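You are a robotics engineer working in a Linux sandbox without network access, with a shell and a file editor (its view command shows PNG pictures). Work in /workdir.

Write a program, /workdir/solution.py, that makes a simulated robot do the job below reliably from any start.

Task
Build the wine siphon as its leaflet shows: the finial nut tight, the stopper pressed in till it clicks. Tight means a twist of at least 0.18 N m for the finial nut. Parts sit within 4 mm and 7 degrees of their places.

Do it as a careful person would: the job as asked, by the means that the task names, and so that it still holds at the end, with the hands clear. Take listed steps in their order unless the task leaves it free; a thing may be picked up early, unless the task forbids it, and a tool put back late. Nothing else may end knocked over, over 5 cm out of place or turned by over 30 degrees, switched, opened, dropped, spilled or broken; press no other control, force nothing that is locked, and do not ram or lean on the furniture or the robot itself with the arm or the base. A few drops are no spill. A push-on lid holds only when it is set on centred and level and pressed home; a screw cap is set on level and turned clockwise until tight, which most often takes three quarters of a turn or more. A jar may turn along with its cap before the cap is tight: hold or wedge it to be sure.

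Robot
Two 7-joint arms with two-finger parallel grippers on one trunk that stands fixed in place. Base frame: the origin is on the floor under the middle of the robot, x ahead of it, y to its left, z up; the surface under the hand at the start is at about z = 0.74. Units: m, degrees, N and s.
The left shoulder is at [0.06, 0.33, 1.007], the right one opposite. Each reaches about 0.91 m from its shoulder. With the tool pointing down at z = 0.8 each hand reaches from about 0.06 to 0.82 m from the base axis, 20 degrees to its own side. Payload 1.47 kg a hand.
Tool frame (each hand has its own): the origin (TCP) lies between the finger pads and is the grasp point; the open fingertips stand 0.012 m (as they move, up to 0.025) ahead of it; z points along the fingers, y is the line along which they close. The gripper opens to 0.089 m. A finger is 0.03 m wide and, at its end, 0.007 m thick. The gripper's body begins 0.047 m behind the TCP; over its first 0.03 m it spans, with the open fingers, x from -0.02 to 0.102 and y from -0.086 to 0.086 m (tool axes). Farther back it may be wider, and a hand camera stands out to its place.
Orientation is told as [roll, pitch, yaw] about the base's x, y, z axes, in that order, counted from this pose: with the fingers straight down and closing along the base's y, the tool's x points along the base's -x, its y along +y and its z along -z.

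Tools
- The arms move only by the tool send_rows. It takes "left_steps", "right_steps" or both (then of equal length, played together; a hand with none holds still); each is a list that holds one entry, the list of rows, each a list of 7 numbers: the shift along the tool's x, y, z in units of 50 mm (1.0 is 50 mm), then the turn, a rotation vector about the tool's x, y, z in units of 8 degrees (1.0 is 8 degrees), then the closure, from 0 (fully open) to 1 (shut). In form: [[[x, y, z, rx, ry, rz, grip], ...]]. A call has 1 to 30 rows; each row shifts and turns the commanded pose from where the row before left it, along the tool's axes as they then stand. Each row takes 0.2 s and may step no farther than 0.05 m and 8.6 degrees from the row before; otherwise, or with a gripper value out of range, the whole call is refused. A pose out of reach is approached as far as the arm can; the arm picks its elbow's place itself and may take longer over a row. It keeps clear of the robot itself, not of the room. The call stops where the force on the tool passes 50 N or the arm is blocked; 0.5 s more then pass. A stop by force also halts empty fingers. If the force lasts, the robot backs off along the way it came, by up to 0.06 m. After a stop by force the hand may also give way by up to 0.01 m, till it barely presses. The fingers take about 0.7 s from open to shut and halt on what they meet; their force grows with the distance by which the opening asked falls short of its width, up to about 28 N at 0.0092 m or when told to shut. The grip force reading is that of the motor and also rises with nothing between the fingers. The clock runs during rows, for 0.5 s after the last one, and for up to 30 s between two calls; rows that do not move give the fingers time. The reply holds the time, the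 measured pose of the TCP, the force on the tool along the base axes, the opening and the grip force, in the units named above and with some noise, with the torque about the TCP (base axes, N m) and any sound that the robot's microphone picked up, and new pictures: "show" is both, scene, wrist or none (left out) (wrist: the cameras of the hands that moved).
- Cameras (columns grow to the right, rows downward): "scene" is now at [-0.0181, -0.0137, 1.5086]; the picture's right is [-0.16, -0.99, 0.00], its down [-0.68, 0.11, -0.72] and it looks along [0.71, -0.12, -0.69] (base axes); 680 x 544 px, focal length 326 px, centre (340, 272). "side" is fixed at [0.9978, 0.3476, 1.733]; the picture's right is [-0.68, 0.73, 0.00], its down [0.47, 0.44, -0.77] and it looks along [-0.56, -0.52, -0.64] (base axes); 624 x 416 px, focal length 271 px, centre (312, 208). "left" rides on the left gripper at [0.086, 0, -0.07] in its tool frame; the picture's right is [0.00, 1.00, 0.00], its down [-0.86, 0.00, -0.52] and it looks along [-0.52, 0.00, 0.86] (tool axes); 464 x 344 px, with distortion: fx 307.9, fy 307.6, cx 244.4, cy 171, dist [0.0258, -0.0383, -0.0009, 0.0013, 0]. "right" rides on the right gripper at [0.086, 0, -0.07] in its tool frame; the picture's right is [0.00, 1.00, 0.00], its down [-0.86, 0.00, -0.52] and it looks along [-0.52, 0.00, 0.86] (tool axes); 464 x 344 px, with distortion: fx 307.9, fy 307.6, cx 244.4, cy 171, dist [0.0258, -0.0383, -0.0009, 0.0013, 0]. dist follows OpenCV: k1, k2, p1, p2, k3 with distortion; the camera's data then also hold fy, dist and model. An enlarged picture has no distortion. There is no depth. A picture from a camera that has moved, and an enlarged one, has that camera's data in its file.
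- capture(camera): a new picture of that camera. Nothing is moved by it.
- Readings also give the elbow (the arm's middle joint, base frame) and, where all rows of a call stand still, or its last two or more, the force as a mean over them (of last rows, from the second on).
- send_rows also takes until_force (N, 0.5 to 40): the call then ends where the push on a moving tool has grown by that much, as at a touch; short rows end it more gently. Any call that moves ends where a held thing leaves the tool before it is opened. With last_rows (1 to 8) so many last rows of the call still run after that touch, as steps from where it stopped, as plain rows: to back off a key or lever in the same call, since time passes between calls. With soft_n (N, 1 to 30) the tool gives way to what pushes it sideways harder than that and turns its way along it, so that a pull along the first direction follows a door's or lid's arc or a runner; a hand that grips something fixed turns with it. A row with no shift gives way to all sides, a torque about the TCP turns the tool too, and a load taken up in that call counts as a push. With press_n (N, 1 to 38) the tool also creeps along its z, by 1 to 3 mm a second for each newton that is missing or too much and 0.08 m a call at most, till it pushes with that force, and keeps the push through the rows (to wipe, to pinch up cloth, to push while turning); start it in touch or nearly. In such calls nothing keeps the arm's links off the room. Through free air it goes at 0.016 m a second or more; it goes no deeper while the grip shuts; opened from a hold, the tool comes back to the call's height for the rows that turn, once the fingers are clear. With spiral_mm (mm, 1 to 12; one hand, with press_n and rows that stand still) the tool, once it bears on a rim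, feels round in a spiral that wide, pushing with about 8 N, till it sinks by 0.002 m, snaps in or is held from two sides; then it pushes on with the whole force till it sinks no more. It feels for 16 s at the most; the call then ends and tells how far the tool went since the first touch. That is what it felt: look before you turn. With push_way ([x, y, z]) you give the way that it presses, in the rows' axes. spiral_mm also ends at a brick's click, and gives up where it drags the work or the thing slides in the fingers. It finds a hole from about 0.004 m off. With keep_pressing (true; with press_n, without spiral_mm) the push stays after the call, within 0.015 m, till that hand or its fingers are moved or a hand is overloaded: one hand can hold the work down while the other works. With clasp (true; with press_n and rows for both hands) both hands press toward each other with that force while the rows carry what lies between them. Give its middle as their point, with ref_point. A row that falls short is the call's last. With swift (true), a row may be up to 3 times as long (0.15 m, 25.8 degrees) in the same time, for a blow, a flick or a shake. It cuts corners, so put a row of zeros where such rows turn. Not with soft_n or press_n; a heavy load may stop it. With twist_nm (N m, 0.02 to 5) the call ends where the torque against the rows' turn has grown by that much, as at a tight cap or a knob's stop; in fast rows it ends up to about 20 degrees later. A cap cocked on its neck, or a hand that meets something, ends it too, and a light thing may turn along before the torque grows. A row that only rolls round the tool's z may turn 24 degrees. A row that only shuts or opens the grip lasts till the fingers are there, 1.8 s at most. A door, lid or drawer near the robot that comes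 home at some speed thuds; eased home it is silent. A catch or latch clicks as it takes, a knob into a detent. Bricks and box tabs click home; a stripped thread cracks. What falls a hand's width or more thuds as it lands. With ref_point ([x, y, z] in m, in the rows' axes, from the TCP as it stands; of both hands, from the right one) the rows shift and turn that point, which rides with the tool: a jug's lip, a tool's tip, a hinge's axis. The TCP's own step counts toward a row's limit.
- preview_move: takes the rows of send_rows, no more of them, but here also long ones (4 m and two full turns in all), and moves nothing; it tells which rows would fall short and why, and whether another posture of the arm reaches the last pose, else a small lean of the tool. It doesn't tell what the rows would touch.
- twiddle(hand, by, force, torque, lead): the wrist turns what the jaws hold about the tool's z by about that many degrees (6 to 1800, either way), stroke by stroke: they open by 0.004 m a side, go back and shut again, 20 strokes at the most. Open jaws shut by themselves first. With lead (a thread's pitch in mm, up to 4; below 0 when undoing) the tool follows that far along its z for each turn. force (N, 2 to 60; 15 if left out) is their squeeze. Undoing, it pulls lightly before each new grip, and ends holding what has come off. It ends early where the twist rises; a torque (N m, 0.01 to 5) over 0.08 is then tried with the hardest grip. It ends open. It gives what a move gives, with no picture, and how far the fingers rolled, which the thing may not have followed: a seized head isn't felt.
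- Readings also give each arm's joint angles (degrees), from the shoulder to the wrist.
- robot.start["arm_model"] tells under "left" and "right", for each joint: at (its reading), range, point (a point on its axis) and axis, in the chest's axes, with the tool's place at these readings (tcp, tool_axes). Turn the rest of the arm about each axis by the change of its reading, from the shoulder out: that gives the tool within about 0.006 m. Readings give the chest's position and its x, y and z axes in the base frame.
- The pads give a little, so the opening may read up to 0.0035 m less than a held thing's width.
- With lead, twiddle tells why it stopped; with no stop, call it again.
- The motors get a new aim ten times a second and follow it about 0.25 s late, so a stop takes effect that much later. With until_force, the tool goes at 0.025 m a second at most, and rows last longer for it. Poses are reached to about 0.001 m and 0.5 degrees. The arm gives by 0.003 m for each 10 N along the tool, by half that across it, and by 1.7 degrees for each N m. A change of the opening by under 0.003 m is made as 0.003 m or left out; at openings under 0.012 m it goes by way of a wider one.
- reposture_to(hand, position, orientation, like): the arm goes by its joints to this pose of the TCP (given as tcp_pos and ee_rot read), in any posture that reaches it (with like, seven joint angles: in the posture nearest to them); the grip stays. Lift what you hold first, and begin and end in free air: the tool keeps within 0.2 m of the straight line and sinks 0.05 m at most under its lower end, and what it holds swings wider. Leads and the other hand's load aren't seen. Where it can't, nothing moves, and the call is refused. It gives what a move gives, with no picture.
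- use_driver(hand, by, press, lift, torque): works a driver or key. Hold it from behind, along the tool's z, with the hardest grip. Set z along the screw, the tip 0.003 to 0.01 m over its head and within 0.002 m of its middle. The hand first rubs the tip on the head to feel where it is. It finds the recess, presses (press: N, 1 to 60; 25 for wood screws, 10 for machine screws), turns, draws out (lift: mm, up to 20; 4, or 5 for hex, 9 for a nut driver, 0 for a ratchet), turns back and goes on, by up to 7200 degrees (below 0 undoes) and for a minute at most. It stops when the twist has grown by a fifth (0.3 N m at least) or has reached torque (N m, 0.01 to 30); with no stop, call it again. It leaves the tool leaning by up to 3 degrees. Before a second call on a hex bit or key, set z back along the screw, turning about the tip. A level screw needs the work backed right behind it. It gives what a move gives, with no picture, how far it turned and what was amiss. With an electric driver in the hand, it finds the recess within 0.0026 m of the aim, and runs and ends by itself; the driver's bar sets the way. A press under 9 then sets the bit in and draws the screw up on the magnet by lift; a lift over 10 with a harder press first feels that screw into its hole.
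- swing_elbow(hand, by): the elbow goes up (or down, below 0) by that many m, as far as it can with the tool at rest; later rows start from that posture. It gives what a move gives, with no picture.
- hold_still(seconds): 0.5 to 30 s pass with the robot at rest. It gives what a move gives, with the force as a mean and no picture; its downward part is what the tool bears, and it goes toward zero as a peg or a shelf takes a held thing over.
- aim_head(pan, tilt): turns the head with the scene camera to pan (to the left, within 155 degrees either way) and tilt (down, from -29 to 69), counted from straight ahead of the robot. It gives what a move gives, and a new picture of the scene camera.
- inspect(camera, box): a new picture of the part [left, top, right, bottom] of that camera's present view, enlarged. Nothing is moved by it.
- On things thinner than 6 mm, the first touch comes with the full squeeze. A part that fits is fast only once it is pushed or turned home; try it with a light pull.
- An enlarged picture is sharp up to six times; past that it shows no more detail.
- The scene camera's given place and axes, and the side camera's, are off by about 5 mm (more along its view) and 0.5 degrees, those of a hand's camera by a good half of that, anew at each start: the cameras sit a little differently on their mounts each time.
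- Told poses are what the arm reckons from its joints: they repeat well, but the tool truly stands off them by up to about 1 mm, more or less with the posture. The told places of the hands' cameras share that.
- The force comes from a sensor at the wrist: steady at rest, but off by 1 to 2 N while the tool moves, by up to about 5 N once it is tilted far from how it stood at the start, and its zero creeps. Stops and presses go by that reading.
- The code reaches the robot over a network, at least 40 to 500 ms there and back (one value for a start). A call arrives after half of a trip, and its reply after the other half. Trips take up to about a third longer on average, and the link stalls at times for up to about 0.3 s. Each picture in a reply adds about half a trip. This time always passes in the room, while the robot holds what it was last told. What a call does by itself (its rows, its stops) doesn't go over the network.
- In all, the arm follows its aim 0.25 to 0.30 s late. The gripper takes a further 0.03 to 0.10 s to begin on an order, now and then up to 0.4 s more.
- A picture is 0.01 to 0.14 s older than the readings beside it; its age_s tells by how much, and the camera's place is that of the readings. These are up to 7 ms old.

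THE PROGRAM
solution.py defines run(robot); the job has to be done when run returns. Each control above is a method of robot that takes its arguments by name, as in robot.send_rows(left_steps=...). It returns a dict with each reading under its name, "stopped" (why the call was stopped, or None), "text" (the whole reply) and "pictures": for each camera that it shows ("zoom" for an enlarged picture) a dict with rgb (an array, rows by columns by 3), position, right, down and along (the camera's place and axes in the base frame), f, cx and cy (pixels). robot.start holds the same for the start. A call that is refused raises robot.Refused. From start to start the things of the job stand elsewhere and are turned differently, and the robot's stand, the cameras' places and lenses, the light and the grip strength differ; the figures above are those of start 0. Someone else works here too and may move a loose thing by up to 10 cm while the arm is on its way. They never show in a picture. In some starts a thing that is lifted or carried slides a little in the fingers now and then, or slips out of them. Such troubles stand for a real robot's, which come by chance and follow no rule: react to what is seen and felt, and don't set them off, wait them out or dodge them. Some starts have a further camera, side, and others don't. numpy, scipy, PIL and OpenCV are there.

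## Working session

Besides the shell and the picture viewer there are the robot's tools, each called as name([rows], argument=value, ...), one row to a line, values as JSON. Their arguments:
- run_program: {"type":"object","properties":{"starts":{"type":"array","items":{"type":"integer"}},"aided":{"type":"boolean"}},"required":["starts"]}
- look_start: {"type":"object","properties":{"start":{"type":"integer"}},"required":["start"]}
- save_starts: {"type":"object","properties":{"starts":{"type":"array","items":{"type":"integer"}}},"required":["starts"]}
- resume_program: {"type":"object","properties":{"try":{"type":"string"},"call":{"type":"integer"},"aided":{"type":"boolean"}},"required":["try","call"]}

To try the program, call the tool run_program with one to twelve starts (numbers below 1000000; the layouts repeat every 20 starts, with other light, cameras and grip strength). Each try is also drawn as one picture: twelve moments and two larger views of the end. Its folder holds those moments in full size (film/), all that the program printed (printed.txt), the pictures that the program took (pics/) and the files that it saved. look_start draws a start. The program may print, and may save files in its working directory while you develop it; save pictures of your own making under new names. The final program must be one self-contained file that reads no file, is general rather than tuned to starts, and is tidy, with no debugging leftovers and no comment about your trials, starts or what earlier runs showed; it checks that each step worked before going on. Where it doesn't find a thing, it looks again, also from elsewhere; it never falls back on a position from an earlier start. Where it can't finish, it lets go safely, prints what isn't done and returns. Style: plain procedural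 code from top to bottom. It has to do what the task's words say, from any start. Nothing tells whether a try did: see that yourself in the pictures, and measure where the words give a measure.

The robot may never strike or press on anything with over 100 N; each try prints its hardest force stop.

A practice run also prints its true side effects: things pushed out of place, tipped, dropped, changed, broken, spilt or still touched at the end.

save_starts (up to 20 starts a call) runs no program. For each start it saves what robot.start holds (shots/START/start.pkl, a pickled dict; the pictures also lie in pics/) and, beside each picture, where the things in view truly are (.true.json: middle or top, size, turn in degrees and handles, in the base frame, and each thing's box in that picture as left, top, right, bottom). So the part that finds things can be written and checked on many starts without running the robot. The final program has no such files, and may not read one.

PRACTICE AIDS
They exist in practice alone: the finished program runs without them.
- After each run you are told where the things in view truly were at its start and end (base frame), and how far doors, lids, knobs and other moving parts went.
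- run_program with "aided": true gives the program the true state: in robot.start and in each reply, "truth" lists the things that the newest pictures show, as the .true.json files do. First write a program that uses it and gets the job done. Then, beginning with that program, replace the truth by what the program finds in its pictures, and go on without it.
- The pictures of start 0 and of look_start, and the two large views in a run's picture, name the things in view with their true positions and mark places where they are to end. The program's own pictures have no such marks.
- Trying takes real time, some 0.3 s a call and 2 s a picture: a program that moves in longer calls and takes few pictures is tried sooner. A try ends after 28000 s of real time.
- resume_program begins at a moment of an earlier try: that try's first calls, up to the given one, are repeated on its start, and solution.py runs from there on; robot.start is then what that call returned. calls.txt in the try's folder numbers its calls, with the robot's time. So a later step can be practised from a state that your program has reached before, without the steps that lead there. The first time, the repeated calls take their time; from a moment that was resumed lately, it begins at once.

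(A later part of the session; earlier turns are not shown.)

run_program(starts=[300,301,302,303,304,305,306,307,308,309,310,311])

```text
start 300: the program ran to its end; ended at 3568 s after 1227 calls; force stops 0; side effects: none; picture: runs/025_start300/film.png
truly, at the start (base frame, m): copper drip dish middle [0.495, -0.07, 0.747], turned -24.0 degrees; stoneware tasting cup middle [0.498, 0.073, 0.764], turned 38.0 degrees; square iron post middle [0.633, 0.108, 0.813], turned -96.0 degrees; ring arm middle [0.644, -0.285, 0.746], turned 11.0 degrees; iron vine leaf middle [0.508, -0.331, 0.746], turned 18.0 degrees; cork ring middle [0.671, -0.467, 0.749], turned -94.0 degrees; siphon flask middle [0.65, 0.282, 0.823], turned 84.0 degrees; ice tube middle [0.642, 0.202, 0.786], turned 84.0 degrees; finial nut middle [0.503, -0.183, 0.753], turned -90.0 degrees; tube stopper middle [0.637, 0.156, 0.757], turned 84.0 degrees; siphon foot middle [0.63, -0.09, 0.768], turned -90.0 degrees; siphon leaflet middle [0.844, -0.341, 0.873], turned -86.0 degrees; parts holder middle [0.642, 0.2, 0.768], turned -96.0 degrees
truly, at the end (base frame, m): copper drip dish middle [0.63, -0.049, 0.763], turned -24.0 degrees; stoneware tasting cup middle [0.629, -0.045, 0.787], turned 38.0 degrees; square iron post middle [0.63, -0.083, 0.812], turned -90.0 degrees; ring arm middle [0.629, -0.089, 0.824], turned -90.0 degrees; iron vine leaf middle [0.508, -0.331, 0.746], turned 18.0 degrees; cork ring middle [0.671, -0.467, 0.749], turned -94.0 degrees; siphon flask middle [0.65, 0.282, 0.823], turned 84.0 degrees; ice tube middle [0.642, 0.202, 0.786], turned 84.0 degrees; finial nut middle [0.496, -0.22, 0.757], turned 135.0 degrees; tube stopper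 middle [0.637, 0.156, 0.757], turned 84.0 degrees
Trying again, as the arm is not where it should be.
Trying again, as the arm does not go into its place.
Trying again, as the arm does not go into its place.
Trying again, as the arm does not go into its place.
Trying again, as the arm does not go into its place.
Trying again, as the arm does not go into its place.
Trying again, as the arm does not go into its place.
Trying again, as the arm does not go into its place.
Trying again, as the arm does not go into its place.
Trying again, as the arm does not go into its place.
Trying again, as the arm is not where it should be.
Giving up, as the arm could not be set in its place.
Not done: arm, leaf, nut, cork, flask, tube, stopper.

start 301: the program ran to its end; ended at 938 s after 348 calls; force stops 0; side effects: none; picture: runs/025_start301/film.png
truly, at the start (base frame, m): copper drip dish middle [0.387, 0.002, 0.747], turned 103.0 degrees; stoneware tasting cup middle [0.384, 0.266, 0.764], turned -7.0 degrees; square iron post middle [0.555, 0.157, 0.813], turned -88.0 degrees; ring arm middle [0.578, -0.22, 0.746], turned -100.0 degrees; iron vine leaf middle [0.422, -0.166, 0.746], turned -92.0 degrees; cork ring middle [0.436, -0.497, 0.749], turned 156.0 degrees; siphon flask middle [0.55, 0.332, 0.823], turned 92.0 degrees; ice tube middle [0.552, 0.252, 0.786], turned 92.0 degrees; finial nut middle [0.629, -0.352, 0.753], turned 172.0 degrees; tube stopper middle [0.554, 0.205, 0.757], turned 92.0 degrees; parts holder middle [0.553, 0.249, 0.768], turned -88.0 degrees; siphon foot middle [0.53, 0.01, 0.768], turned -90.0 degrees; tap leaflet middle [0.711, 0.23, 0.873], turned 90.0 degrees; siphon leaflet middle [0.781, -0.24, 0.873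], turned -88.0 degrees; basket pin middle [0.585, -0.52, 0.769], turned 90.0 degrees
truly, at the end (base frame, m): copper drip dish middle [0.531, 0.05, 0.763], turned 103.0 degrees; stoneware tasting cup middle [0.53, 0.049, 0.784], turned -21.0 degrees; square iron post middle [0.53, -0.039, 0.824], turned -90.0 degrees; ring arm middle [0.53, 0.017, 0.863], turned -90.0 degrees; iron vine leaf middle [0.53, -0.064, 0.876], turned -90.0 degrees; cork ring middle [0.53, 0.05, 0.87], turned 169.0 degrees; siphon flask middle [0.531, 0.049, 0.906], turned 85.0 degrees; ice tube middle [0.53, 0.049, 0.954], turned 88.0 degrees; finial nut middle [0.53, -0.038, 0.899], turned 115.0 degrees; tube stopper middle [0.53, 0.05, 0.998], turned 90.0 degrees; basket pin middle [0.585, -0.52, 0.769], turned 90.0 degrees; parts holder middle [0.552, 0.249, 0.768], turned -88.0 degrees; basket pin middle [0.585, -0.57, 0.769], turned 90.0 degrees; pin block middle [0.585, -0.545, 0.751], turned 90.0 degrees
Trying again, as the right hand was stopped: stopped in row 14 (right hand): the held thing left the tool; the commanded pose is now the measured one.
Trying again, as the right hand was stopped: stopped in row 8 (right hand): the held thing left the tool; the commanded pose is now the measured one.
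The siphon is built.

start 302: the program ran to its end; ended at 794 s after 300 calls; force stops 0; side effects: none; picture: runs/025_start302/film.png
truly, at the start (base frame, m): copper drip dish middle [0.354, 0.126, 0.747], turned 99.0 degrees; stoneware tasting cup middle [0.424, 0.245, 0.764], turned 48.0 degrees; square iron post middle [0.51, 0.128, 0.813], turned -95.0 degrees; ring arm middle [0.403, -0.231, 0.746], turned 96.0 degrees; iron vine leaf middle [0.389, -0.059, 0.746], turned 163.0 degrees; cork ring middle [0.454, -0.498, 0.749], turned 151.0 degrees; siphon flask middle [0.524, 0.303, 0.823], turned 85.0 degrees; ice tube middle [0.517, 0.223, 0.786], turned 85.0 degrees; finial nut middle [0.508, -0.378, 0.753], turned -90.0 degrees; tube stopper middle [0.514, 0.176, 0.757], turned 85.0 degrees; siphon foot middle [0.53, -0.09, 0.768], turned -90.0 degrees; parts holder middle [0.517, 0.221, 0.768], turned -95.0 degrees; siphon leaflet middle [0.707, -0.348, 0.873], turned -88.0 degrees; tap leaflet middle [0.711, 0.13, 0.873], turned 90.0 degrees
truly, at the end (base frame, m): copper drip dish middle [0.53, -0.05, 0.763], turned 99.0 degrees; stoneware tasting cup middle [0.529, -0.05, 0.784], turned 47.0 degrees; square iron post middle [0.53, -0.139, 0.824], turned -90.0 degrees; ring arm middle [0.53, -0.084, 0.863], turned -90.0 degrees; iron vine leaf middle [0.529, -0.164, 0.876], turned -90.0 degrees; cork ring middle [0.53, -0.05, 0.87], turned -165.0 degrees; siphon flask middle [0.529, -0.05, 0.906], turned 61.0 degrees; ice tube middle [0.529, -0.051, 0.954], turned 45.0 degrees; finial nut middle [0.53, -0.138, 0.899], turned -163.0 degrees; tube stopper middle [0.529, -0.05, 0.998], turned 75.0 degrees; parts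 holder middle [0.517, 0.221, 0.768], turned -95.0 degrees; basket pin middle [0.585, -0.62, 0.769], turned 90.0 degrees; siphon leaflet middle [0.707, -0.348, 0.873], turned -88.0 degrees
The siphon is built.

start 303: the program ran to its end; ended at 786 s after 328 calls; force stops 0; side effects: none; picture: runs/025_start303/film.png
truly, at the start (base frame, m): copper drip dish middle [0.381, 0.071, 0.747], turned 30.0 degrees; stoneware tasting cup middle [0.402, -0.162, 0.764], turned 94.0 degrees; square iron post middle [0.519, 0.073, 0.813], turned -84.0 degrees; ring arm middle [0.548, -0.387, 0.746], turned -73.0 degrees; iron vine leaf middle [0.543, -0.555, 0.746], turned 26.0 degrees; cork ring middle [0.407, -0.534, 0.749], turned -161.0 degrees; siphon flask middle [0.501, 0.247, 0.823], turned 96.0 degrees; ice tube middle [0.509, 0.167, 0.786], turned 96.0 degrees; finial nut middle [0.421, -0.268, 0.753], turned -107.0 degrees; tube stopper middle [0.514, 0.12, 0.757], turned 96.0 degrees; parts holder middle [0.509, 0.165, 0.768], turned -84.0 degrees; siphon foot middle [0.53, -0.14, 0.768], turned -90.0 degrees; tap leaflet middle [0.711, 0.08, 0.873], turned 90.0 degrees
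truly, at the end (base frame, m): copper drip dish middle [0.531, -0.1, 0.763], turned 30.0 degrees; stoneware tasting cup middle [0.528, -0.099, 0.784], turned 94.0 degrees; square iron post middle [0.53, -0.189, 0.824], turned -90.0 degrees; ring arm middle [0.53, -0.133, 0.863], turned -90.0 degrees; iron vine leaf middle [0.53, -0.214, 0.876], turned -91.0 degrees; cork ring middle [0.531, -0.1, 0.87], turned -131.0 degrees; siphon flask middle [0.53, -0.1, 0.906], turned 60.0 degrees; ice tube middle [0.53, -0.099, 0.954], turned 90.0 degrees; finial nut middle [0.53, -0.188, 0.899], turned -68.0 degrees; tube stopper middle [0.53, -0.098, 0.998], turned 106.0 degrees; parts holder middle [0.509, 0.165, 0.768], turned -84.0 degrees
The siphon is built.

start 304: the program ran to its end; ended at 749 s after 298 calls; force stops 0; side effects: none; picture: runs/025_start304/film.png
truly, at the start (base frame, m): copper drip dish middle [0.415, 0.24, 0.747], turned -102.0 degrees; stoneware tasting cup middle [0.458, 0.054, 0.764], turned -5.0 degrees; square iron post middle [0.54, 0.121, 0.813], turned -90.0 degrees; ring arm middle [0.59, -0.491, 0.746], turned -57.0 degrees; iron vine leaf middle [0.365, -0.385, 0.746], turned 93.0 degrees; cork ring middle [0.496, -0.28, 0.749], turned -49.0 degrees; siphon flask middle [0.541, 0.296, 0.823], turned 90.0 degrees; ice tube middle [0.54, 0.216, 0.786], turned 90.0 degrees; finial nut middle [0.488, -0.411, 0.753], turned -80.0 degrees; tube stopper middle [0.54, 0.169, 0.757], turned 90.0 degrees; parts holder middle [0.54, 0.213, 0.768], turned -90.0 degrees; tap leaflet middle [0.711, 0.13, 0.873], turned 90.0 degrees; siphon foot middle [0.53, -0.09, 0.768], turned -90.0 degrees
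truly, at the end (base frame, m): copper drip dish middle [0.53, -0.05, 0.763], turned -117.0 degrees; stoneware tasting cup middle [0.529, -0.051, 0.784], turned -4.0 degrees; square iron post middle [0.53, -0.139, 0.824], turned -90.0 degrees; ring arm middle [0.53, -0.083, 0.863], turned -90.0 degrees; iron vine leaf middle [0.529, -0.164, 0.876], turned -91.0 degrees; cork ring middle [0.53, -0.05, 0.87], turned -23.0 degrees; siphon flask middle [0.53, -0.051, 0.906], turned 75.0 degrees; ice tube middle [0.53, -0.05, 0.954], turned 60.0 degrees; finial nut middle [0.53, -0.138, 0.899], turned -102.0 degrees; tube stopper middle [0.529, -0.05, 0.998], turned 89.0 degrees; parts holder middle [0.54, 0.213, 0.768], turned -90.0 degrees; basket pin middle [0.585, -0.62, 0.769], turned 90.0 degrees
The siphon is built.

start 305: the program ran to its end; ended at 856 s after 317 calls; force stops 0; side effects: ws finial on the floor; picture: runs/025_start305/film.png
truly, at the start (base frame, m): copper drip dish middle [0.537, 0.154, 0.747], turned -25.0 degrees; stoneware tasting cup middle [0.534, 0.268, 0.764], turned 179.0 degrees; square iron post middle [0.698, 0.052, 0.813], turned -89.0 degrees; ring arm middle [0.615, -0.289, 0.746], turned -84.0 degrees; iron vine leaf middle [0.571, 0.061, 0.746], turned 166.0 degrees; cork ring middle [0.582, -0.523, 0.749], turned 50.0 degrees; siphon flask middle [0.695, 0.227, 0.823], turned 91.0 degrees; ice tube middle [0.696, 0.147, 0.786], turned 91.0 degrees; finial nut middle [0.548, -0.398, 0.753], turned -71.0 degrees; tube stopper middle [0.697, 0.1, 0.757], turned 91.0 degrees; siphon foot middle [0.68, -0.09, 0.768], turned -90.0 degrees; parts holder middle [0.696, 0.144, 0.768], turned -89.0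 degrees
truly, at the end (base frame, m): copper drip dish middle [0.681, -0.049, 0.763], turned -40.0 degrees; stoneware tasting cup middle [0.678, -0.051, 0.784], turned 150.0 degrees; square iron post middle [0.68, -0.139, 0.824], turned -90.0 degrees; ring arm middle [0.68, -0.083, 0.861], turned -90.0 degrees; iron vine leaf middle [0.68, -0.164, 0.874], turned -90.0 degrees; cork ring middle [0.582, -0.523, 0.749], turned 50.0 degrees; siphon flask middle [0.695, 0.227, 0.823], turned 91.0 degrees; ice tube middle [0.696, 0.147, 0.786], turned 91.0 degrees; finial nut middle [0.446, -0.453, 0.014], turned 166.0 degrees; tube stopper middle [0.697, 0.1, 0.757], turned 91.0 degrees
Trying again, as the nut is not where it should be.
Trying again, as the nut is not where it should be.
Trying again, as the nut is not where it should be.
Trying again, as no hand can take the nut.
Trying again, as no hand can take the nut.
Trying again, as no hand can take the nut.
Trying again, as no hand can take the nut.
Trying again, as no hand can take the nut.
Trying again, as no hand can take the nut.
Trying again, as no hand can take the nut.
Trying again, as no hand can take the nut.
Trying again, as no hand can take the nut.
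Trying again, as no hand can take the nut.
Trying again, as no hand can take the nut.
Trying again, as no hand can take the nut.
Trying again, as no hand can take the nut.
Trying again, as no hand can take the nut.
Giving up, as the nut could not be set in its place.
Not done: nut, cork, flask, tube, stopper.

start 306: the program ran to its end; ended at 881 s after 309 calls; force stops 0; side effects: none; picture: runs/025_start306/film.png
truly, at the start (base frame, m): copper drip dish middle [0.564, -0.093, 0.747], turned 139.0 degrees; stoneware tasting cup middle [0.546, 0.088, 0.764], turned -152.0 degrees; square iron post middle [0.665, 0.106, 0.813], turned -98.0 degrees; ring arm middle [0.71, -0.474, 0.746], turned -24.0 degrees; iron vine leaf middle [0.587, -0.281, 0.746], turned 91.0 degrees; cork ring middle [0.741, -0.278, 0.749], turned -59.0 degrees; siphon flask middle [0.688, 0.279, 0.823], turned 82.0 degrees; ice tube middle [0.678, 0.2, 0.786], turned 82.0 degrees; finial nut middle [0.645, -0.379, 0.753], turned 23.0 degrees; tube stopper middle [0.672, 0.154, 0.757], turned 82.0 degrees; parts holder middle [0.678, 0.198, 0.768], turned -98.0 degrees; siphon foot middle [0.68, -0.09, 0.768], turned -90.0 degrees
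truly, at the end (base frame, m): copper drip dish middle [0.68, -0.05, 0.763], turned 139.0 degrees; stoneware tasting cup middle [0.679, -0.05, 0.784], turned -151.0 degrees; square iron post middle [0.68, -0.139, 0.824], turned -90.0 degrees; ring arm middle [0.681, -0.083, 0.863], turned -91.0 degrees; iron vine leaf middle [0.679, -0.164, 0.876], turned -91.0 degrees; cork ring middle [0.681, -0.049, 0.87], turned -72.0 degrees; siphon flask middle [0.682, -0.049, 0.906], turned 32.0 degrees; ice tube middle [0.681, -0.05, 0.954], turned 120.0 degrees; finial nut middle [0.68, -0.138, 0.899], turned 2.0 degrees; tube stopper middle [0.681, -0.049, 0.998], turned 135.0 degrees
Trying again, as the fingers closed to 0 mm on the leaf.
Trying again, as the leaf is not where it should be.
The siphon is built.

start 307: the program ran to its end; ended at 799 s after 298 calls; force stops 0; side effects: none; picture: runs/025_start307/film.png
truly, at the start (base frame, m): copper drip dish middle [0.364, 0.183, 0.747], turned 178.0 degrees; stoneware tasting cup middle [0.373, 0.431, 0.764], turned -46.0 degrees; square iron post middle [0.488, 0.257, 0.813], turned -85.0 degrees; ring arm middle [0.478, -0.161, 0.746], turned -114.0 degrees; iron vine leaf middle [0.368, -0.336, 0.746], turned 34.0 degrees; cork ring middle [0.336, -0.033, 0.749], turned -18.0 degrees; siphon flask middle [0.472, 0.431, 0.823], turned 95.0 degrees; ice tube middle [0.479, 0.351, 0.786], turned 95.0 degrees; finial nut middle [0.369, -0.219, 0.753], turned 63.0 degrees; tube stopper middle [0.484, 0.304, 0.757], turned 95.0 degrees; siphon foot middle [0.48, 0.06, 0.768], turned -90.0 degrees; parts holder middle [0.479, 0.349, 0.768], turned -85.0 degrees; tap leaflet middle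 [0.661, 0.28, 0.873], turned 90.0 degrees; siphon leaflet middle [0.681, -0.188, 0.873], turned -89.0 degrees
truly, at the end (base frame, m): copper drip dish middle [0.48, 0.1, 0.763], turned 178.0 degrees; stoneware tasting cup middle [0.48, 0.099, 0.784], turned -121.0 degrees; square iron post middle [0.48, 0.011, 0.824], turned -90.0 degrees; ring arm middle [0.481, 0.066, 0.863], turned -91.0 degrees; iron vine leaf middle [0.48, -0.014, 0.876], turned -91.0 degrees; cork ring middle [0.481, 0.099, 0.87], turned -32.0 degrees; siphon flask middle [0.481, 0.099, 0.906], turned 91.0 degrees; ice tube middle [0.48, 0.1, 0.954], turned 90.0 degrees; finial nut middle [0.48, 0.012, 0.899], turned 108.0 degrees; tube stopper middle [0.48, 0.1, 0.998], turned 61.0 degrees; parts holder middle [0.479, 0.349, 0.768], turned -85.0 degrees; basket pin middle [0.535, -0.47, 0.769], turned 90.0 degrees; basket pin middle [0.535, -0.52, 0.769], turned 90.0 degrees; pin block middle [0.535, -0.495, 0.751], turned 90.0 degrees; spindle wing nut middle [0.535, -0.62, 0.752], turned 90.0 degrees; tap leaflet middle [0.661, 0.28, 0.873], turned 90.0 degrees
The siphon is built.

start 308: the program ran to its end; ended at 737 s after 293 calls; force stops 0; side effects: none; picture: runs/025_start308/film.png
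truly, at the start (base frame, m): copper drip dish middle [0.475, 0.184, 0.747], turned 78.0 degrees; stoneware tasting cup middle [0.461, 0.001, 0.764], turned -71.0 degrees; square iron post middle [0.596, 0.074, 0.813], turned -93.0 degrees; ring arm middle [0.549, -0.323, 0.746], turned -70.0 degrees; iron vine leaf middle [0.452, -0.559, 0.746], turned 106.0 degrees; cork ring middle [0.428, -0.43, 0.749], turned -114.0 degrees; siphon flask middle [0.605, 0.249, 0.823], turned 87.0 degrees; ice tube middle [0.601, 0.169, 0.786], turned 87.0 degrees; finial nut middle [0.427, -0.293, 0.753], turned -79.0 degrees; tube stopper middle [0.599, 0.122, 0.757], turned 87.0 degrees; parts holder middle [0.601, 0.166, 0.768], turned -93.0 degrees; tap leaflet middle [0.761, 0.13, 0.873], turned 90.0 degrees; siphon foot middle [0.58, -0.09, 0.768], turned -90.0 degrees
truly, at the end (base frame, m): copper drip dish middle [0.581, -0.05, 0.763], turned 77.0 degrees; stoneware tasting cup middle [0.58, -0.049, 0.784], turned -72.0 degrees; square iron post middle [0.58, -0.139, 0.824], turned -90.0 degrees; ring arm middle [0.58, -0.083, 0.863], turned -90.0 degrees; iron vine leaf middle [0.58, -0.164, 0.876], turned -90.0 degrees; cork ring middle [0.581, -0.05, 0.87], turned -98.0 degrees; siphon flask middle [0.58, -0.051, 0.906], turned 45.0 degrees; ice tube middle [0.581, -0.051, 0.954], turned 45.0 degrees; finial nut middle [0.58, -0.138, 0.899], turned -107.0 degrees; tube stopper middle [0.58, -0.05, 0.998], turned 134.0 degrees
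The siphon is built.

start 309: the program ran to its end; ended at 1086 s after 330 calls; force stops 0; side effects: none; picture: runs/025_start309/film.png
truly, at the start (base frame, m): copper drip dish middle [0.521, 0.071, 0.747], turned 114.0 degrees; stoneware tasting cup middle [0.495, -0.028, 0.764], turned -160.0 degrees; square iron post middle [0.618, 0.18, 0.813], turned -68.0 degrees; ring arm middle [0.614, -0.316, 0.746], turned -82.0 degrees; iron vine leaf middle [0.493, -0.118, 0.746], turned 39.0 degrees; cork ring middle [0.496, -0.416, 0.749], turned -141.0 degrees; siphon flask middle [0.554, 0.343, 0.823], turned 112.0 degrees; ice tube middle [0.583, 0.269, 0.786], turned 112.0 degrees; finial nut middle [0.636, -0.196, 0.753], turned -15.0 degrees; tube stopper middle [0.6, 0.225, 0.757], turned 112.0 degrees; parts holder middle [0.584, 0.266, 0.768], turned -68.0 degrees; siphon foot middle [0.63, -0.04, 0.768], turned -90.0 degrees; tap leaflet middle [0.811, 0.18, 0.873], turned 90.0 degrees
truly, at the end (base frame, m): copper drip dish middle [0.631, 0.0, 0.763], turned 114.0 degrees; stoneware tasting cup middle [0.63, 0.001, 0.784], turned -161.0 degrees; square iron post middle [0.63, -0.089, 0.824], turned -90.0 degrees; ring arm middle [0.63, -0.033, 0.863], turned -90.0 degrees; iron vine leaf middle [0.629, -0.114, 0.876], turned -91.0 degrees; cork ring middle [0.516, -0.478, 0.749], turned -140.0 degrees; siphon flask middle [0.554, 0.343, 0.823], turned 112.0 degrees; ice tube middle [0.583, 0.269, 0.786], turned 112.0 degrees; finial nut middle [0.63, -0.088, 0.899], turned -74.0 degrees; tube stopper middle [0.6, 0.225, 0.757], turned 112.0 degrees; parts holder middle [0.584, 0.266, 0.768], turned -68.0 degrees
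Trying again, as the right hand was stopped: stopped in row 14 (right hand): the held thing left the tool; the commanded pose is now the measured one.
Trying again, as the cork is not where it should be.
Giving up, as the cork could not be set in its place.
Not done: cork, flask, tube, stopper.

start 310: the program ran to its end; ended at 907 s after 332 calls; force stops 0; side effects: none; picture: runs/025_start310/film.png
truly, at the start (base frame, m): copper drip dish middle [0.366, -0.031, 0.747], turned 85.0 degrees; stoneware tasting cup middle [0.378, 0.297, 0.764], turned 28.0 degrees; square iron post middle [0.464, 0.073, 0.813], turned -96.0 degrees; ring arm middle [0.437, -0.318, 0.746], turned 36.0 degrees; iron vine leaf middle [0.35, -0.158, 0.746], turned -102.0 degrees; cork ring middle [0.435, -0.472, 0.749], turned 77.0 degrees; siphon flask middle [0.483, 0.247, 0.823], turned 84.0 degrees; ice tube middle [0.474, 0.168, 0.786], turned 84.0 degrees; finial nut middle [0.512, -0.47, 0.753], turned -151.0 degrees; tube stopper middle [0.469, 0.121, 0.757], turned 84.0 degrees; parts holder middle [0.474, 0.165, 0.768], turned -96.0 degrees; siphon foot middle [0.48, -0.09, 0.768], turned -90.0 degrees; tap leaflet middle [0.661, 0.13, 0.873], turned 90.0 degrees; siphon leaflet middle [0.679, -0.341, 0.873], turned -89.0 degrees
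truly, at the end (base frame, m): copper drip dish middle [0.481, -0.05, 0.763], turned 84.0 degrees; stoneware tasting cup middle [0.479, -0.051, 0.784], turned 19.0 degrees; square iron post middle [0.48, -0.139, 0.824], turned -90.0 degrees; ring arm middle [0.48, -0.083, 0.863], turned -90.0 degrees; iron vine leaf middle [0.479, -0.164, 0.876], turned -91.0 degrees; cork ring middle [0.479, -0.05, 0.87], turned 122.0 degrees; siphon flask middle [0.48, -0.051, 0.906], turned 75.0 degrees; ice tube middle [0.479, -0.05, 0.954], turned 75.0 degrees; finial nut middle [0.479, -0.138, 0.899], turned -124.0 degrees; tube stopper middle [0.479, -0.05, 0.998], turned 60.0 degrees; basket pin middle [0.535, -0.62, 0.769], turned 90.0 degrees; parts holder middle [0.474, 0.165, 0.768], turned -96.0 degrees; siphon leaflet middle [0.679, -0.341, 0.873], turned -89.0 degrees; basket pin middle [0.535, -0.67, 0.769], turned 90.0 degrees; pin block middle [0.535, -0.645, 0.751], turned 90.0 degrees
Trying again, as the arm is not where it should be.
The siphon is built.

start 311: the program ran to its end; ended at 772 s after 303 calls; force stops 0; side effects: none; picture: runs/025_start311/film.png
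truly, at the start (base frame, m): copper drip dish middle [0.437, 0.116, 0.747], turned -175.0 degrees; stoneware tasting cup middle [0.372, 0.204, 0.764], turned -111.0 degrees; square iron post middle [0.546, 0.07, 0.813], turned -88.0 degrees; ring arm middle [0.436, -0.296, 0.746], turned -97.0 degrees; iron vine leaf middle [0.373, -0.012, 0.746], turned 175.0 degrees; cork ring middle [0.48, -0.503, 0.749], turned -129.0 degrees; siphon flask middle [0.54, 0.245, 0.823], turned 92.0 degrees; ice tube middle [0.543, 0.165, 0.786], turned 92.0 degrees; finial nut middle [0.43, -0.158, 0.753], turned 67.0 degrees; tube stopper middle [0.544, 0.118, 0.757], turned 92.0 degrees; parts holder middle [0.543, 0.162, 0.768], turned -88.0 degrees; siphon foot middle [0.53, -0.09, 0.768], turned -90.0 degrees; tap leaflet middle [0.711, 0.13, 0.873], turned 90.0 degrees
truly, at the end (base frame, m): copper drip dish middle [0.53, -0.05, 0.763], turned -175.0 degrees; stoneware tasting cup middle [0.528, -0.05, 0.784], turned -110.0 degrees; square iron post middle [0.53, -0.139, 0.824], turned -90.0 degrees; ring arm middle [0.53, -0.084, 0.863], turned -90.0 degrees; iron vine leaf middle [0.529, -0.164, 0.876], turned -91.0 degrees; cork ring middle [0.529, -0.05, 0.87], turned -85.0 degrees; siphon flask middle [0.528, -0.051, 0.906], turned 90.0 degrees; ice tube middle [0.529, -0.05, 0.954], turned 60.0 degrees; finial nut middle [0.529, -0.138, 0.899], turned 121.0 degrees; tube stopper middle [0.528, -0.05, 0.998], turned 90.0 degrees; basket pin middle [0.585, -0.62, 0.769], turned 90.0 degrees; parts holder middle [0.543, 0.162, 0.768], turned -88.0 degrees
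The siphon is built.
```

View /workdir/runs/025_start300/film.png

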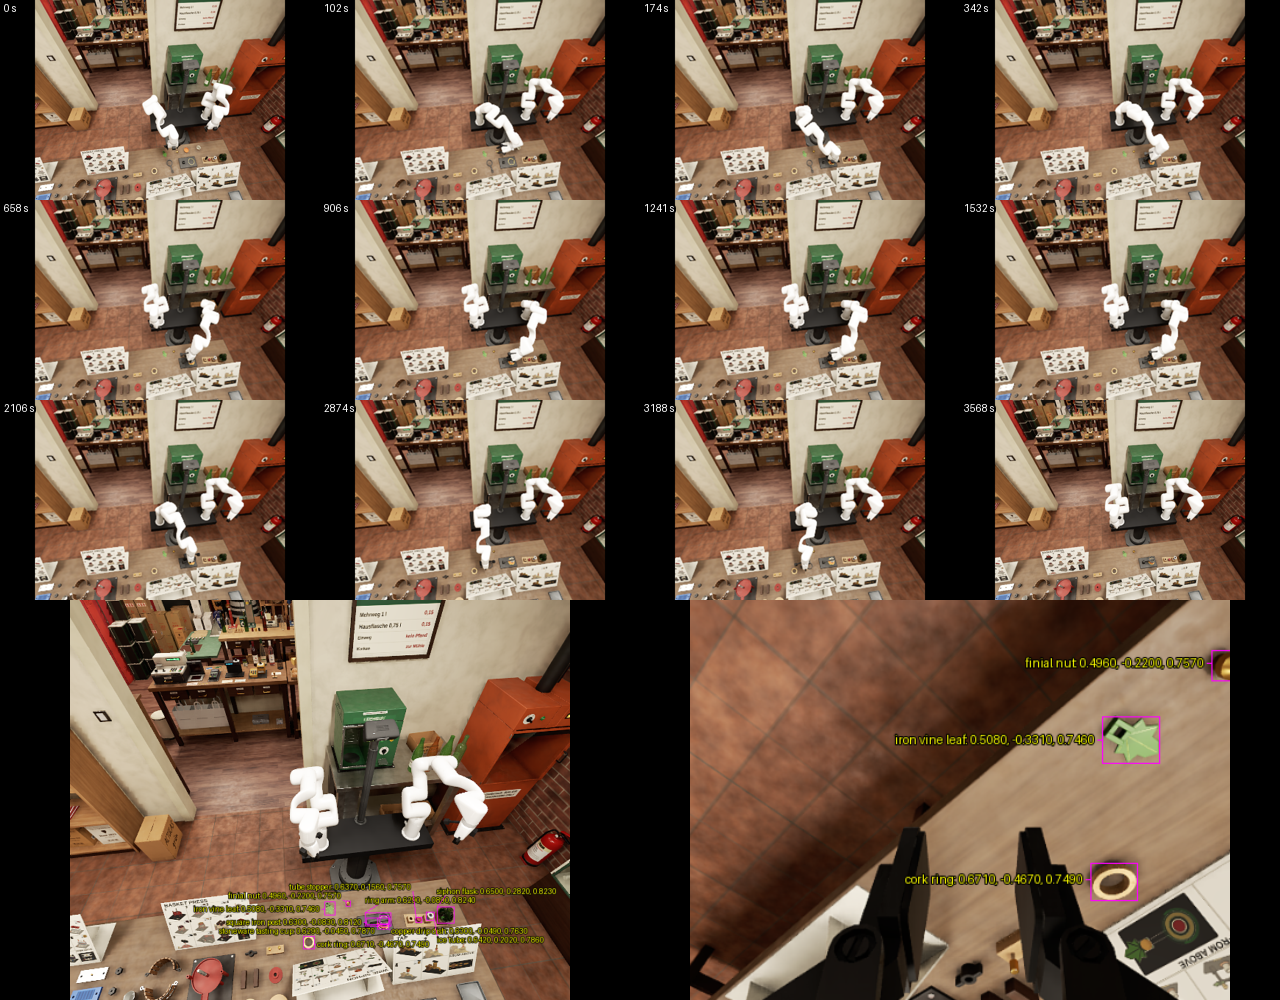

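```bash
cd /workdir; cat dev/zs.py; ls runs/025_start300 | head; ls runs/025_start300/pics | head -60 | tr '\n' ' '; sed -n 1,150p runs/025_start300/calls.txt | cut -c1-170
```

```text
# montage of a final run's pictures: zs.py run first count [step]
import cv2,numpy as np,glob,sys
d=glob.glob('/workdir/runs/'+sys.argv[1]+'*')[0]
fs=sorted(glob.glob(d+'/pics/*_zoom.png'))
num=lambda f:int(f.split('/')[-1].split('_')[0])
if ',' in sys.argv[2]: fs=[f for f in fs if str(num(f)) in sys.argv[2].split(',')]
else: fs=[f for f in fs if num(f)>=int(sys.argv[2])][:int(sys.argv[3])]
ims=[cv2.resize(cv2.imread(f),(400,297),interpolation=cv2.INTER_AREA) for f in fs]
for i,f in zip(ims,fs): cv2.putText(i,str(num(f)),(4,22),0,0.7,(0,255,255),2)
while len(ims)%3: ims.append(ims[0]*0)
cv2.imwrite(sys.argv[4] if len(sys.argv)>4 else '/tmp/a.png',np.vstack([np.hstack(ims[i:i+3]) for i in range(0,len(ims),3)]))
calls.txt
film
film.png
pics
printed.txt
solution.py
000_left.json 000_left.png 000_right.json 000_right.png 000_scene.json 000_scene.png 000_side.json 000_side.png 008_zoom.json 008_zoom.png 011_zoom.json 011_zoom.png 015_zoom.json 015_zoom.png 017_zoom.json 017_zoom.png 022_zoom.json 022_zoom.png 024_zoom.json 024_zoom.png 028_zoom.json 028_zoom.png 031_zoom.json 031_zoom.png 039_zoom.json 039_zoom.png 041_zoom.json 041_zoom.png 052_zoom.json 052_zoom.png 061_zoom.json 061_zoom.png 065_zoom.json 065_zoom.png 069_zoom.json 069_zoom.png 077_zoom.json 077_zoom.png 079_zoom.json 079_zoom.png 086_zoom.json 086_zoom.png 090_zoom.json 090_zoom.png 092_zoom.json 092_zoom.png 100_zoom.json 100_zoom.png 1019_zoom.json 1019_zoom.png 1021_zoom.json 1021_zoom.png 102_zoom.json 102_zoom.png 1069_zoom.json 1069_zoom.png 1071_zoom.json 1071_zoom.png 1078_zoom.json 1078_zoom.png 1 3.7 s send_rows
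2 6.2 s send_rows
3 10.0 s send_rows
4 14.8 s reposture_to
5 17.8 s send_rows
6 18.2 s inspect
7 22.1 s send_rows
8 22.6 s inspect
9 25.2 s send_rows
10 28.3 s send_rows
11 29.0 s inspect
12 32.8 s send_rows
13 33.3 s inspect
14 36.9 s send_rows
15 40.4 s send_rows
16 40.9 s inspect
17 44.8 s send_rows
18 45.3 s inspect
19 47.8 s send_rows
20 50.9 s send_rows
21 51.4 s inspect
22 55.1 s send_rows
23 55.7 s inspect
24 59.4 s send_rows
25 84.0 s preview_move
26 89.2 s send_rows
27 94.3 s send_rows
28 94.9 s inspect
29 98.8 s send_rows
30 99.3 s inspect
31 101.8 s send_rows
32 104.0 s send_rows
33 107.9 s send_rows
34 109.9 s send_rows
35 112.5 s send_rows
36 117.8 s send_rows
37 123.0 s send_rows
38 123.5 s inspect
39 126.3 s send_rows
40 128.4 s send_rows
41 131.3 s send_rows
42 132.9 s send_rows
43 136.0 s send_rows
44 139.1 s send_rows
45 139.6 s inspect
46 141.7 s preview_move
47 144.7 s send_rows
48 145.2 s inspect
49 148.0 s send_rows
50 149.6 s hold_still
51 151.6 s send_rows
52 152.2 s inspect
53 154.8 s send_rows
54 156.8 s send_rows
55 159.9 s send_rows
56 161.8 s send_rows
57 165.7 s send_rows
58 166.2 s inspect
59 169.2 s send_rows
60 169.8 s inspect
61 172.4 s send_rows
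62 174.5 s send_rows
63 176.9 s send_rows
64 178.6 s send_rows
65 181.5 s send_rows
66 182.0 s inspect
67 184.3 s preview_move
68 187.8 s send_rows
69 188.3 s inspect
70 191.1 s send_rows
71 191.7 s inspect
72 194.3 s send_rows
73 197.8 s send_rows
74 199.7 s send_rows
75 202.5 s send_rows
76 206.4 s send_rows
77 206.9 s inspect
78 210.1 s send_rows
79 210.7 s inspect
80 213.7 s send_rows
81 216.9 s send_rows
82 218.7 s send_rows
83 221.6 s send_rows
84 222.1 s inspect
85 223.4 s preview_move
86 227.3 s send_rows
87 227.8 s inspect
88 230.6 s send_rows
89 231.2 s inspect
90 233.8 s send_rows
91 236.1 s send_rows
92 241.7 s send_rows
93 243.3 s send_rows
94 247.3 s send_rows
95 252.0 s send_rows
96 252.6 s inspect
97 255.5 s send_rows
98 256.0 s inspect
99 258.6 s send_rows
100 260.8 s send_rows
101 262.8 s send_rows
102 264.9 s send_rows
103 271.2 s send_rows
104 273.1 s send_rows
105 276.9 s send_rows
106 277.5 s inspect
107 278.5 s preview_move
108 282.9 s send_rows
109 283.5 s inspect
110 286.5 s send_rows
111 287.1 s inspect
112 289.5 s send_rows
113 291.6 s send_rows
114 294.6 s send_rows
115 296.5 s send_rows
116 302.3 s send_rows
117 302.9 s inspect
118 306.0 s send_rows
119 306.5 s inspect
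120 309.2 s send_rows
121 311.3 s send_rows
122 313.4 s send_rows
123 315.5 s send_rows
124 320.1 s send_rows
125 322.1 s send_rows
126 324.4 s send_rows
127 326.9 s send_rows
128 330.3 s send_rows
129 333.2 s send_rows
130 335.3 s send_rows
131 335.9 s inspect
132 338.9 s send_rows
133 339.4 s inspect
134 342.2 s send_rows
135 344.3 s send_rows
136 349.3 s send_rows
137 351.3 s send_rows
138 353.5 s send_rows
139 355.9 s send_rows
140 359.2 s send_rows
141 362.1 s send_rows
142 364.2 s send_rows
143 364.7 s inspect
144 367.8 s send_rows
145 368.2 s inspect
146 371.2 s send_rows
147 373.4 s send_rows
148 378.3 s send_rows
149 380.3 s send_rows
150 382.5 s send_rows
```

```bash
cd /workdir/dev; python3 zs.py 025_start300 86 18
```

```text
(no output)
```

View /tmp/a.png

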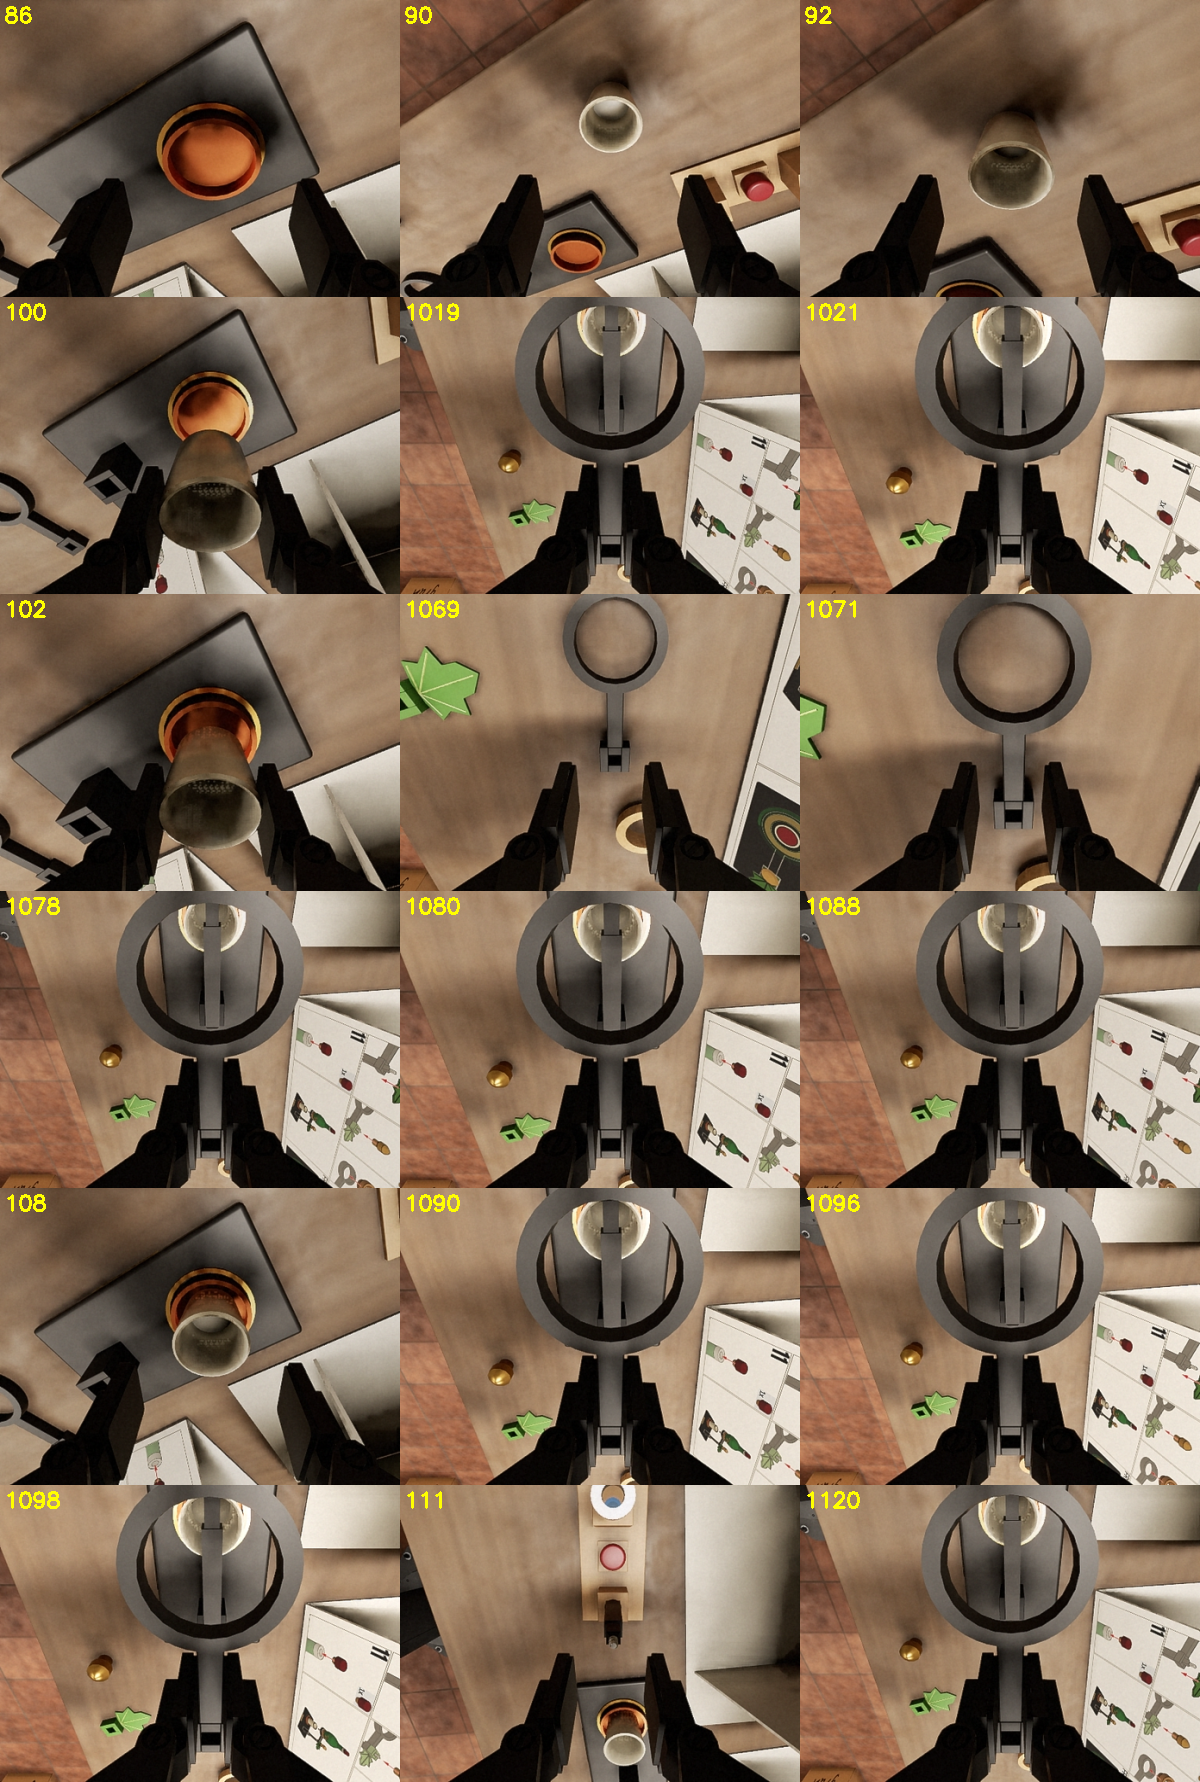

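```bash
cd /workdir/dev; python3 - <<'E'
s=open('zs.py').read()
s=s.replace("if ',' in sys.argv[2]","fs.sort(key=num)\nif ',' in sys.argv[2]")
open('zs.py','w').write(s)
E
python3 zs.py 025_start300 111 12
```

```text
(no output)
```

View /tmp/a.png

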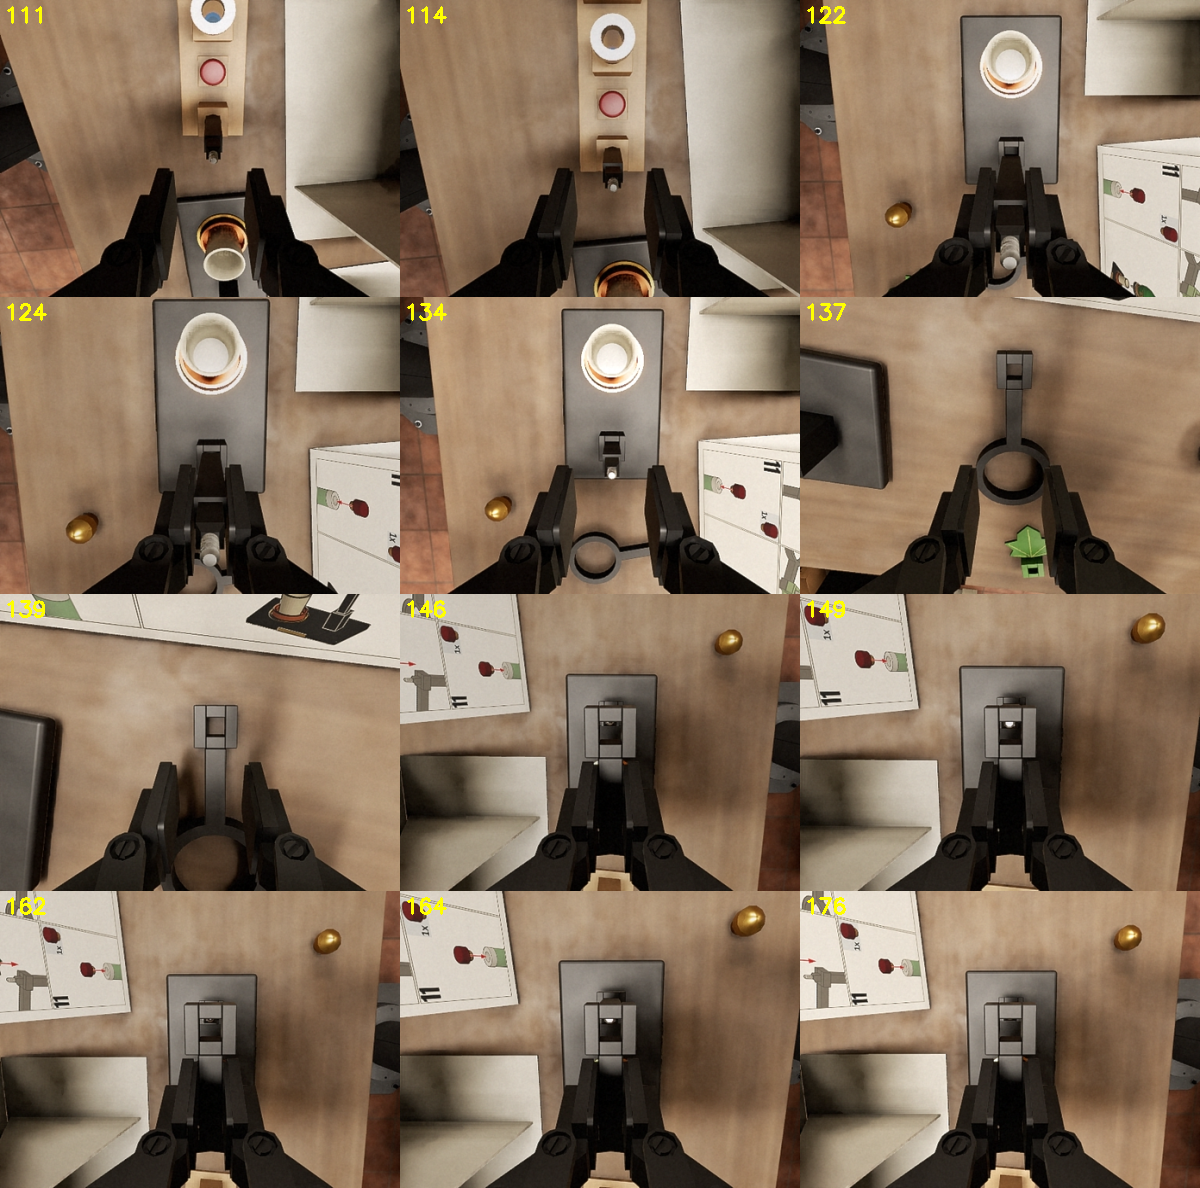

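```bash
cd /workdir/dev; python3 zs.py 025_start300 176 12; sed -n 150,260p ../runs/025_start300/calls.txt | awk '{printf "%s:%s:%s ", $1,$2,substr($4,1,4)}'
```

```text
150:382.5:send 151:384.9:send 152:388.2:send 153:390.3:send 154:392.3:send 155:394.4:send 156:396.6:send 157:401.2:send 158:403.5:send 159:405.8:send 160:408.2:send 161:411.5:send 162:413.6:send 163:415.6:send 164:417.8:send 165:422.6:send 166:424.5:send 167:426.8:send 168:429.2:send 169:432.5:send 170:434.6:send 171:436.7:send 172:441.2:send 173:443.5:send 174:445.6:send 175:448.2:send 176:451.6:send 177:453.7:send 178:455.8:send 179:457.9:send 180:462.7:send 181:464.5:send 182:466.7:send 183:469.1:send 184:472.5:send 185:475.4:send 186:477.5:send 187:478.0:insp 188:481.3:send 189:481.9:insp 190:484.8:send 191:487.0:send 192:489.4:send 193:491.5:send 194:498.1:send 195:501.9:send 196:504.1:send 197:506.2:send 198:512.7:send 199:516.6:send 200:518.9:send 201:521.0:send 202:527.5:send 203:531.5:send 204:533.7:send 205:535.8:send 206:537.9:send 207:539.9:send 208:546.5:send 209:550.4:send 210:552.5:send 211:554.6:send 212:561.2:send 213:564.9:send 214:567.0:send 215:569.1:send 216:575.7:send 217:579.4:send 218:581.4:send 219:583.5:send 220:590.1:send 221:591.8:send 222:594.7:send 223:595.2:insp 224:598.9:send 225:599.5:insp 226:601.7:send 227:605.1:send 228:610.5:send 229:615.5:send 230:616.0:insp 231:619.9:send 232:620.4:insp 233:624.3:send 234:624.8:insp 235:651.5:send 236:652.1:prev 237:658.4:send 238:659.0:insp 239:662.2:send 240:662.9:insp 241:665.4:send 242:667.5:send 243:671.3:send 244:673.2:send 245:677.5:send 246:680.0:send 247:680.5:insp 248:683.5:send 249:684.0:insp 250:686.8:send 251:689.0:send 252:690.5:hold 253:692.6:send 254:694.8:send 255:696.9:send 256:703.4:send 257:707.3:send 258:710.3:send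 259:712.4:send 260:713.0:insp 
```

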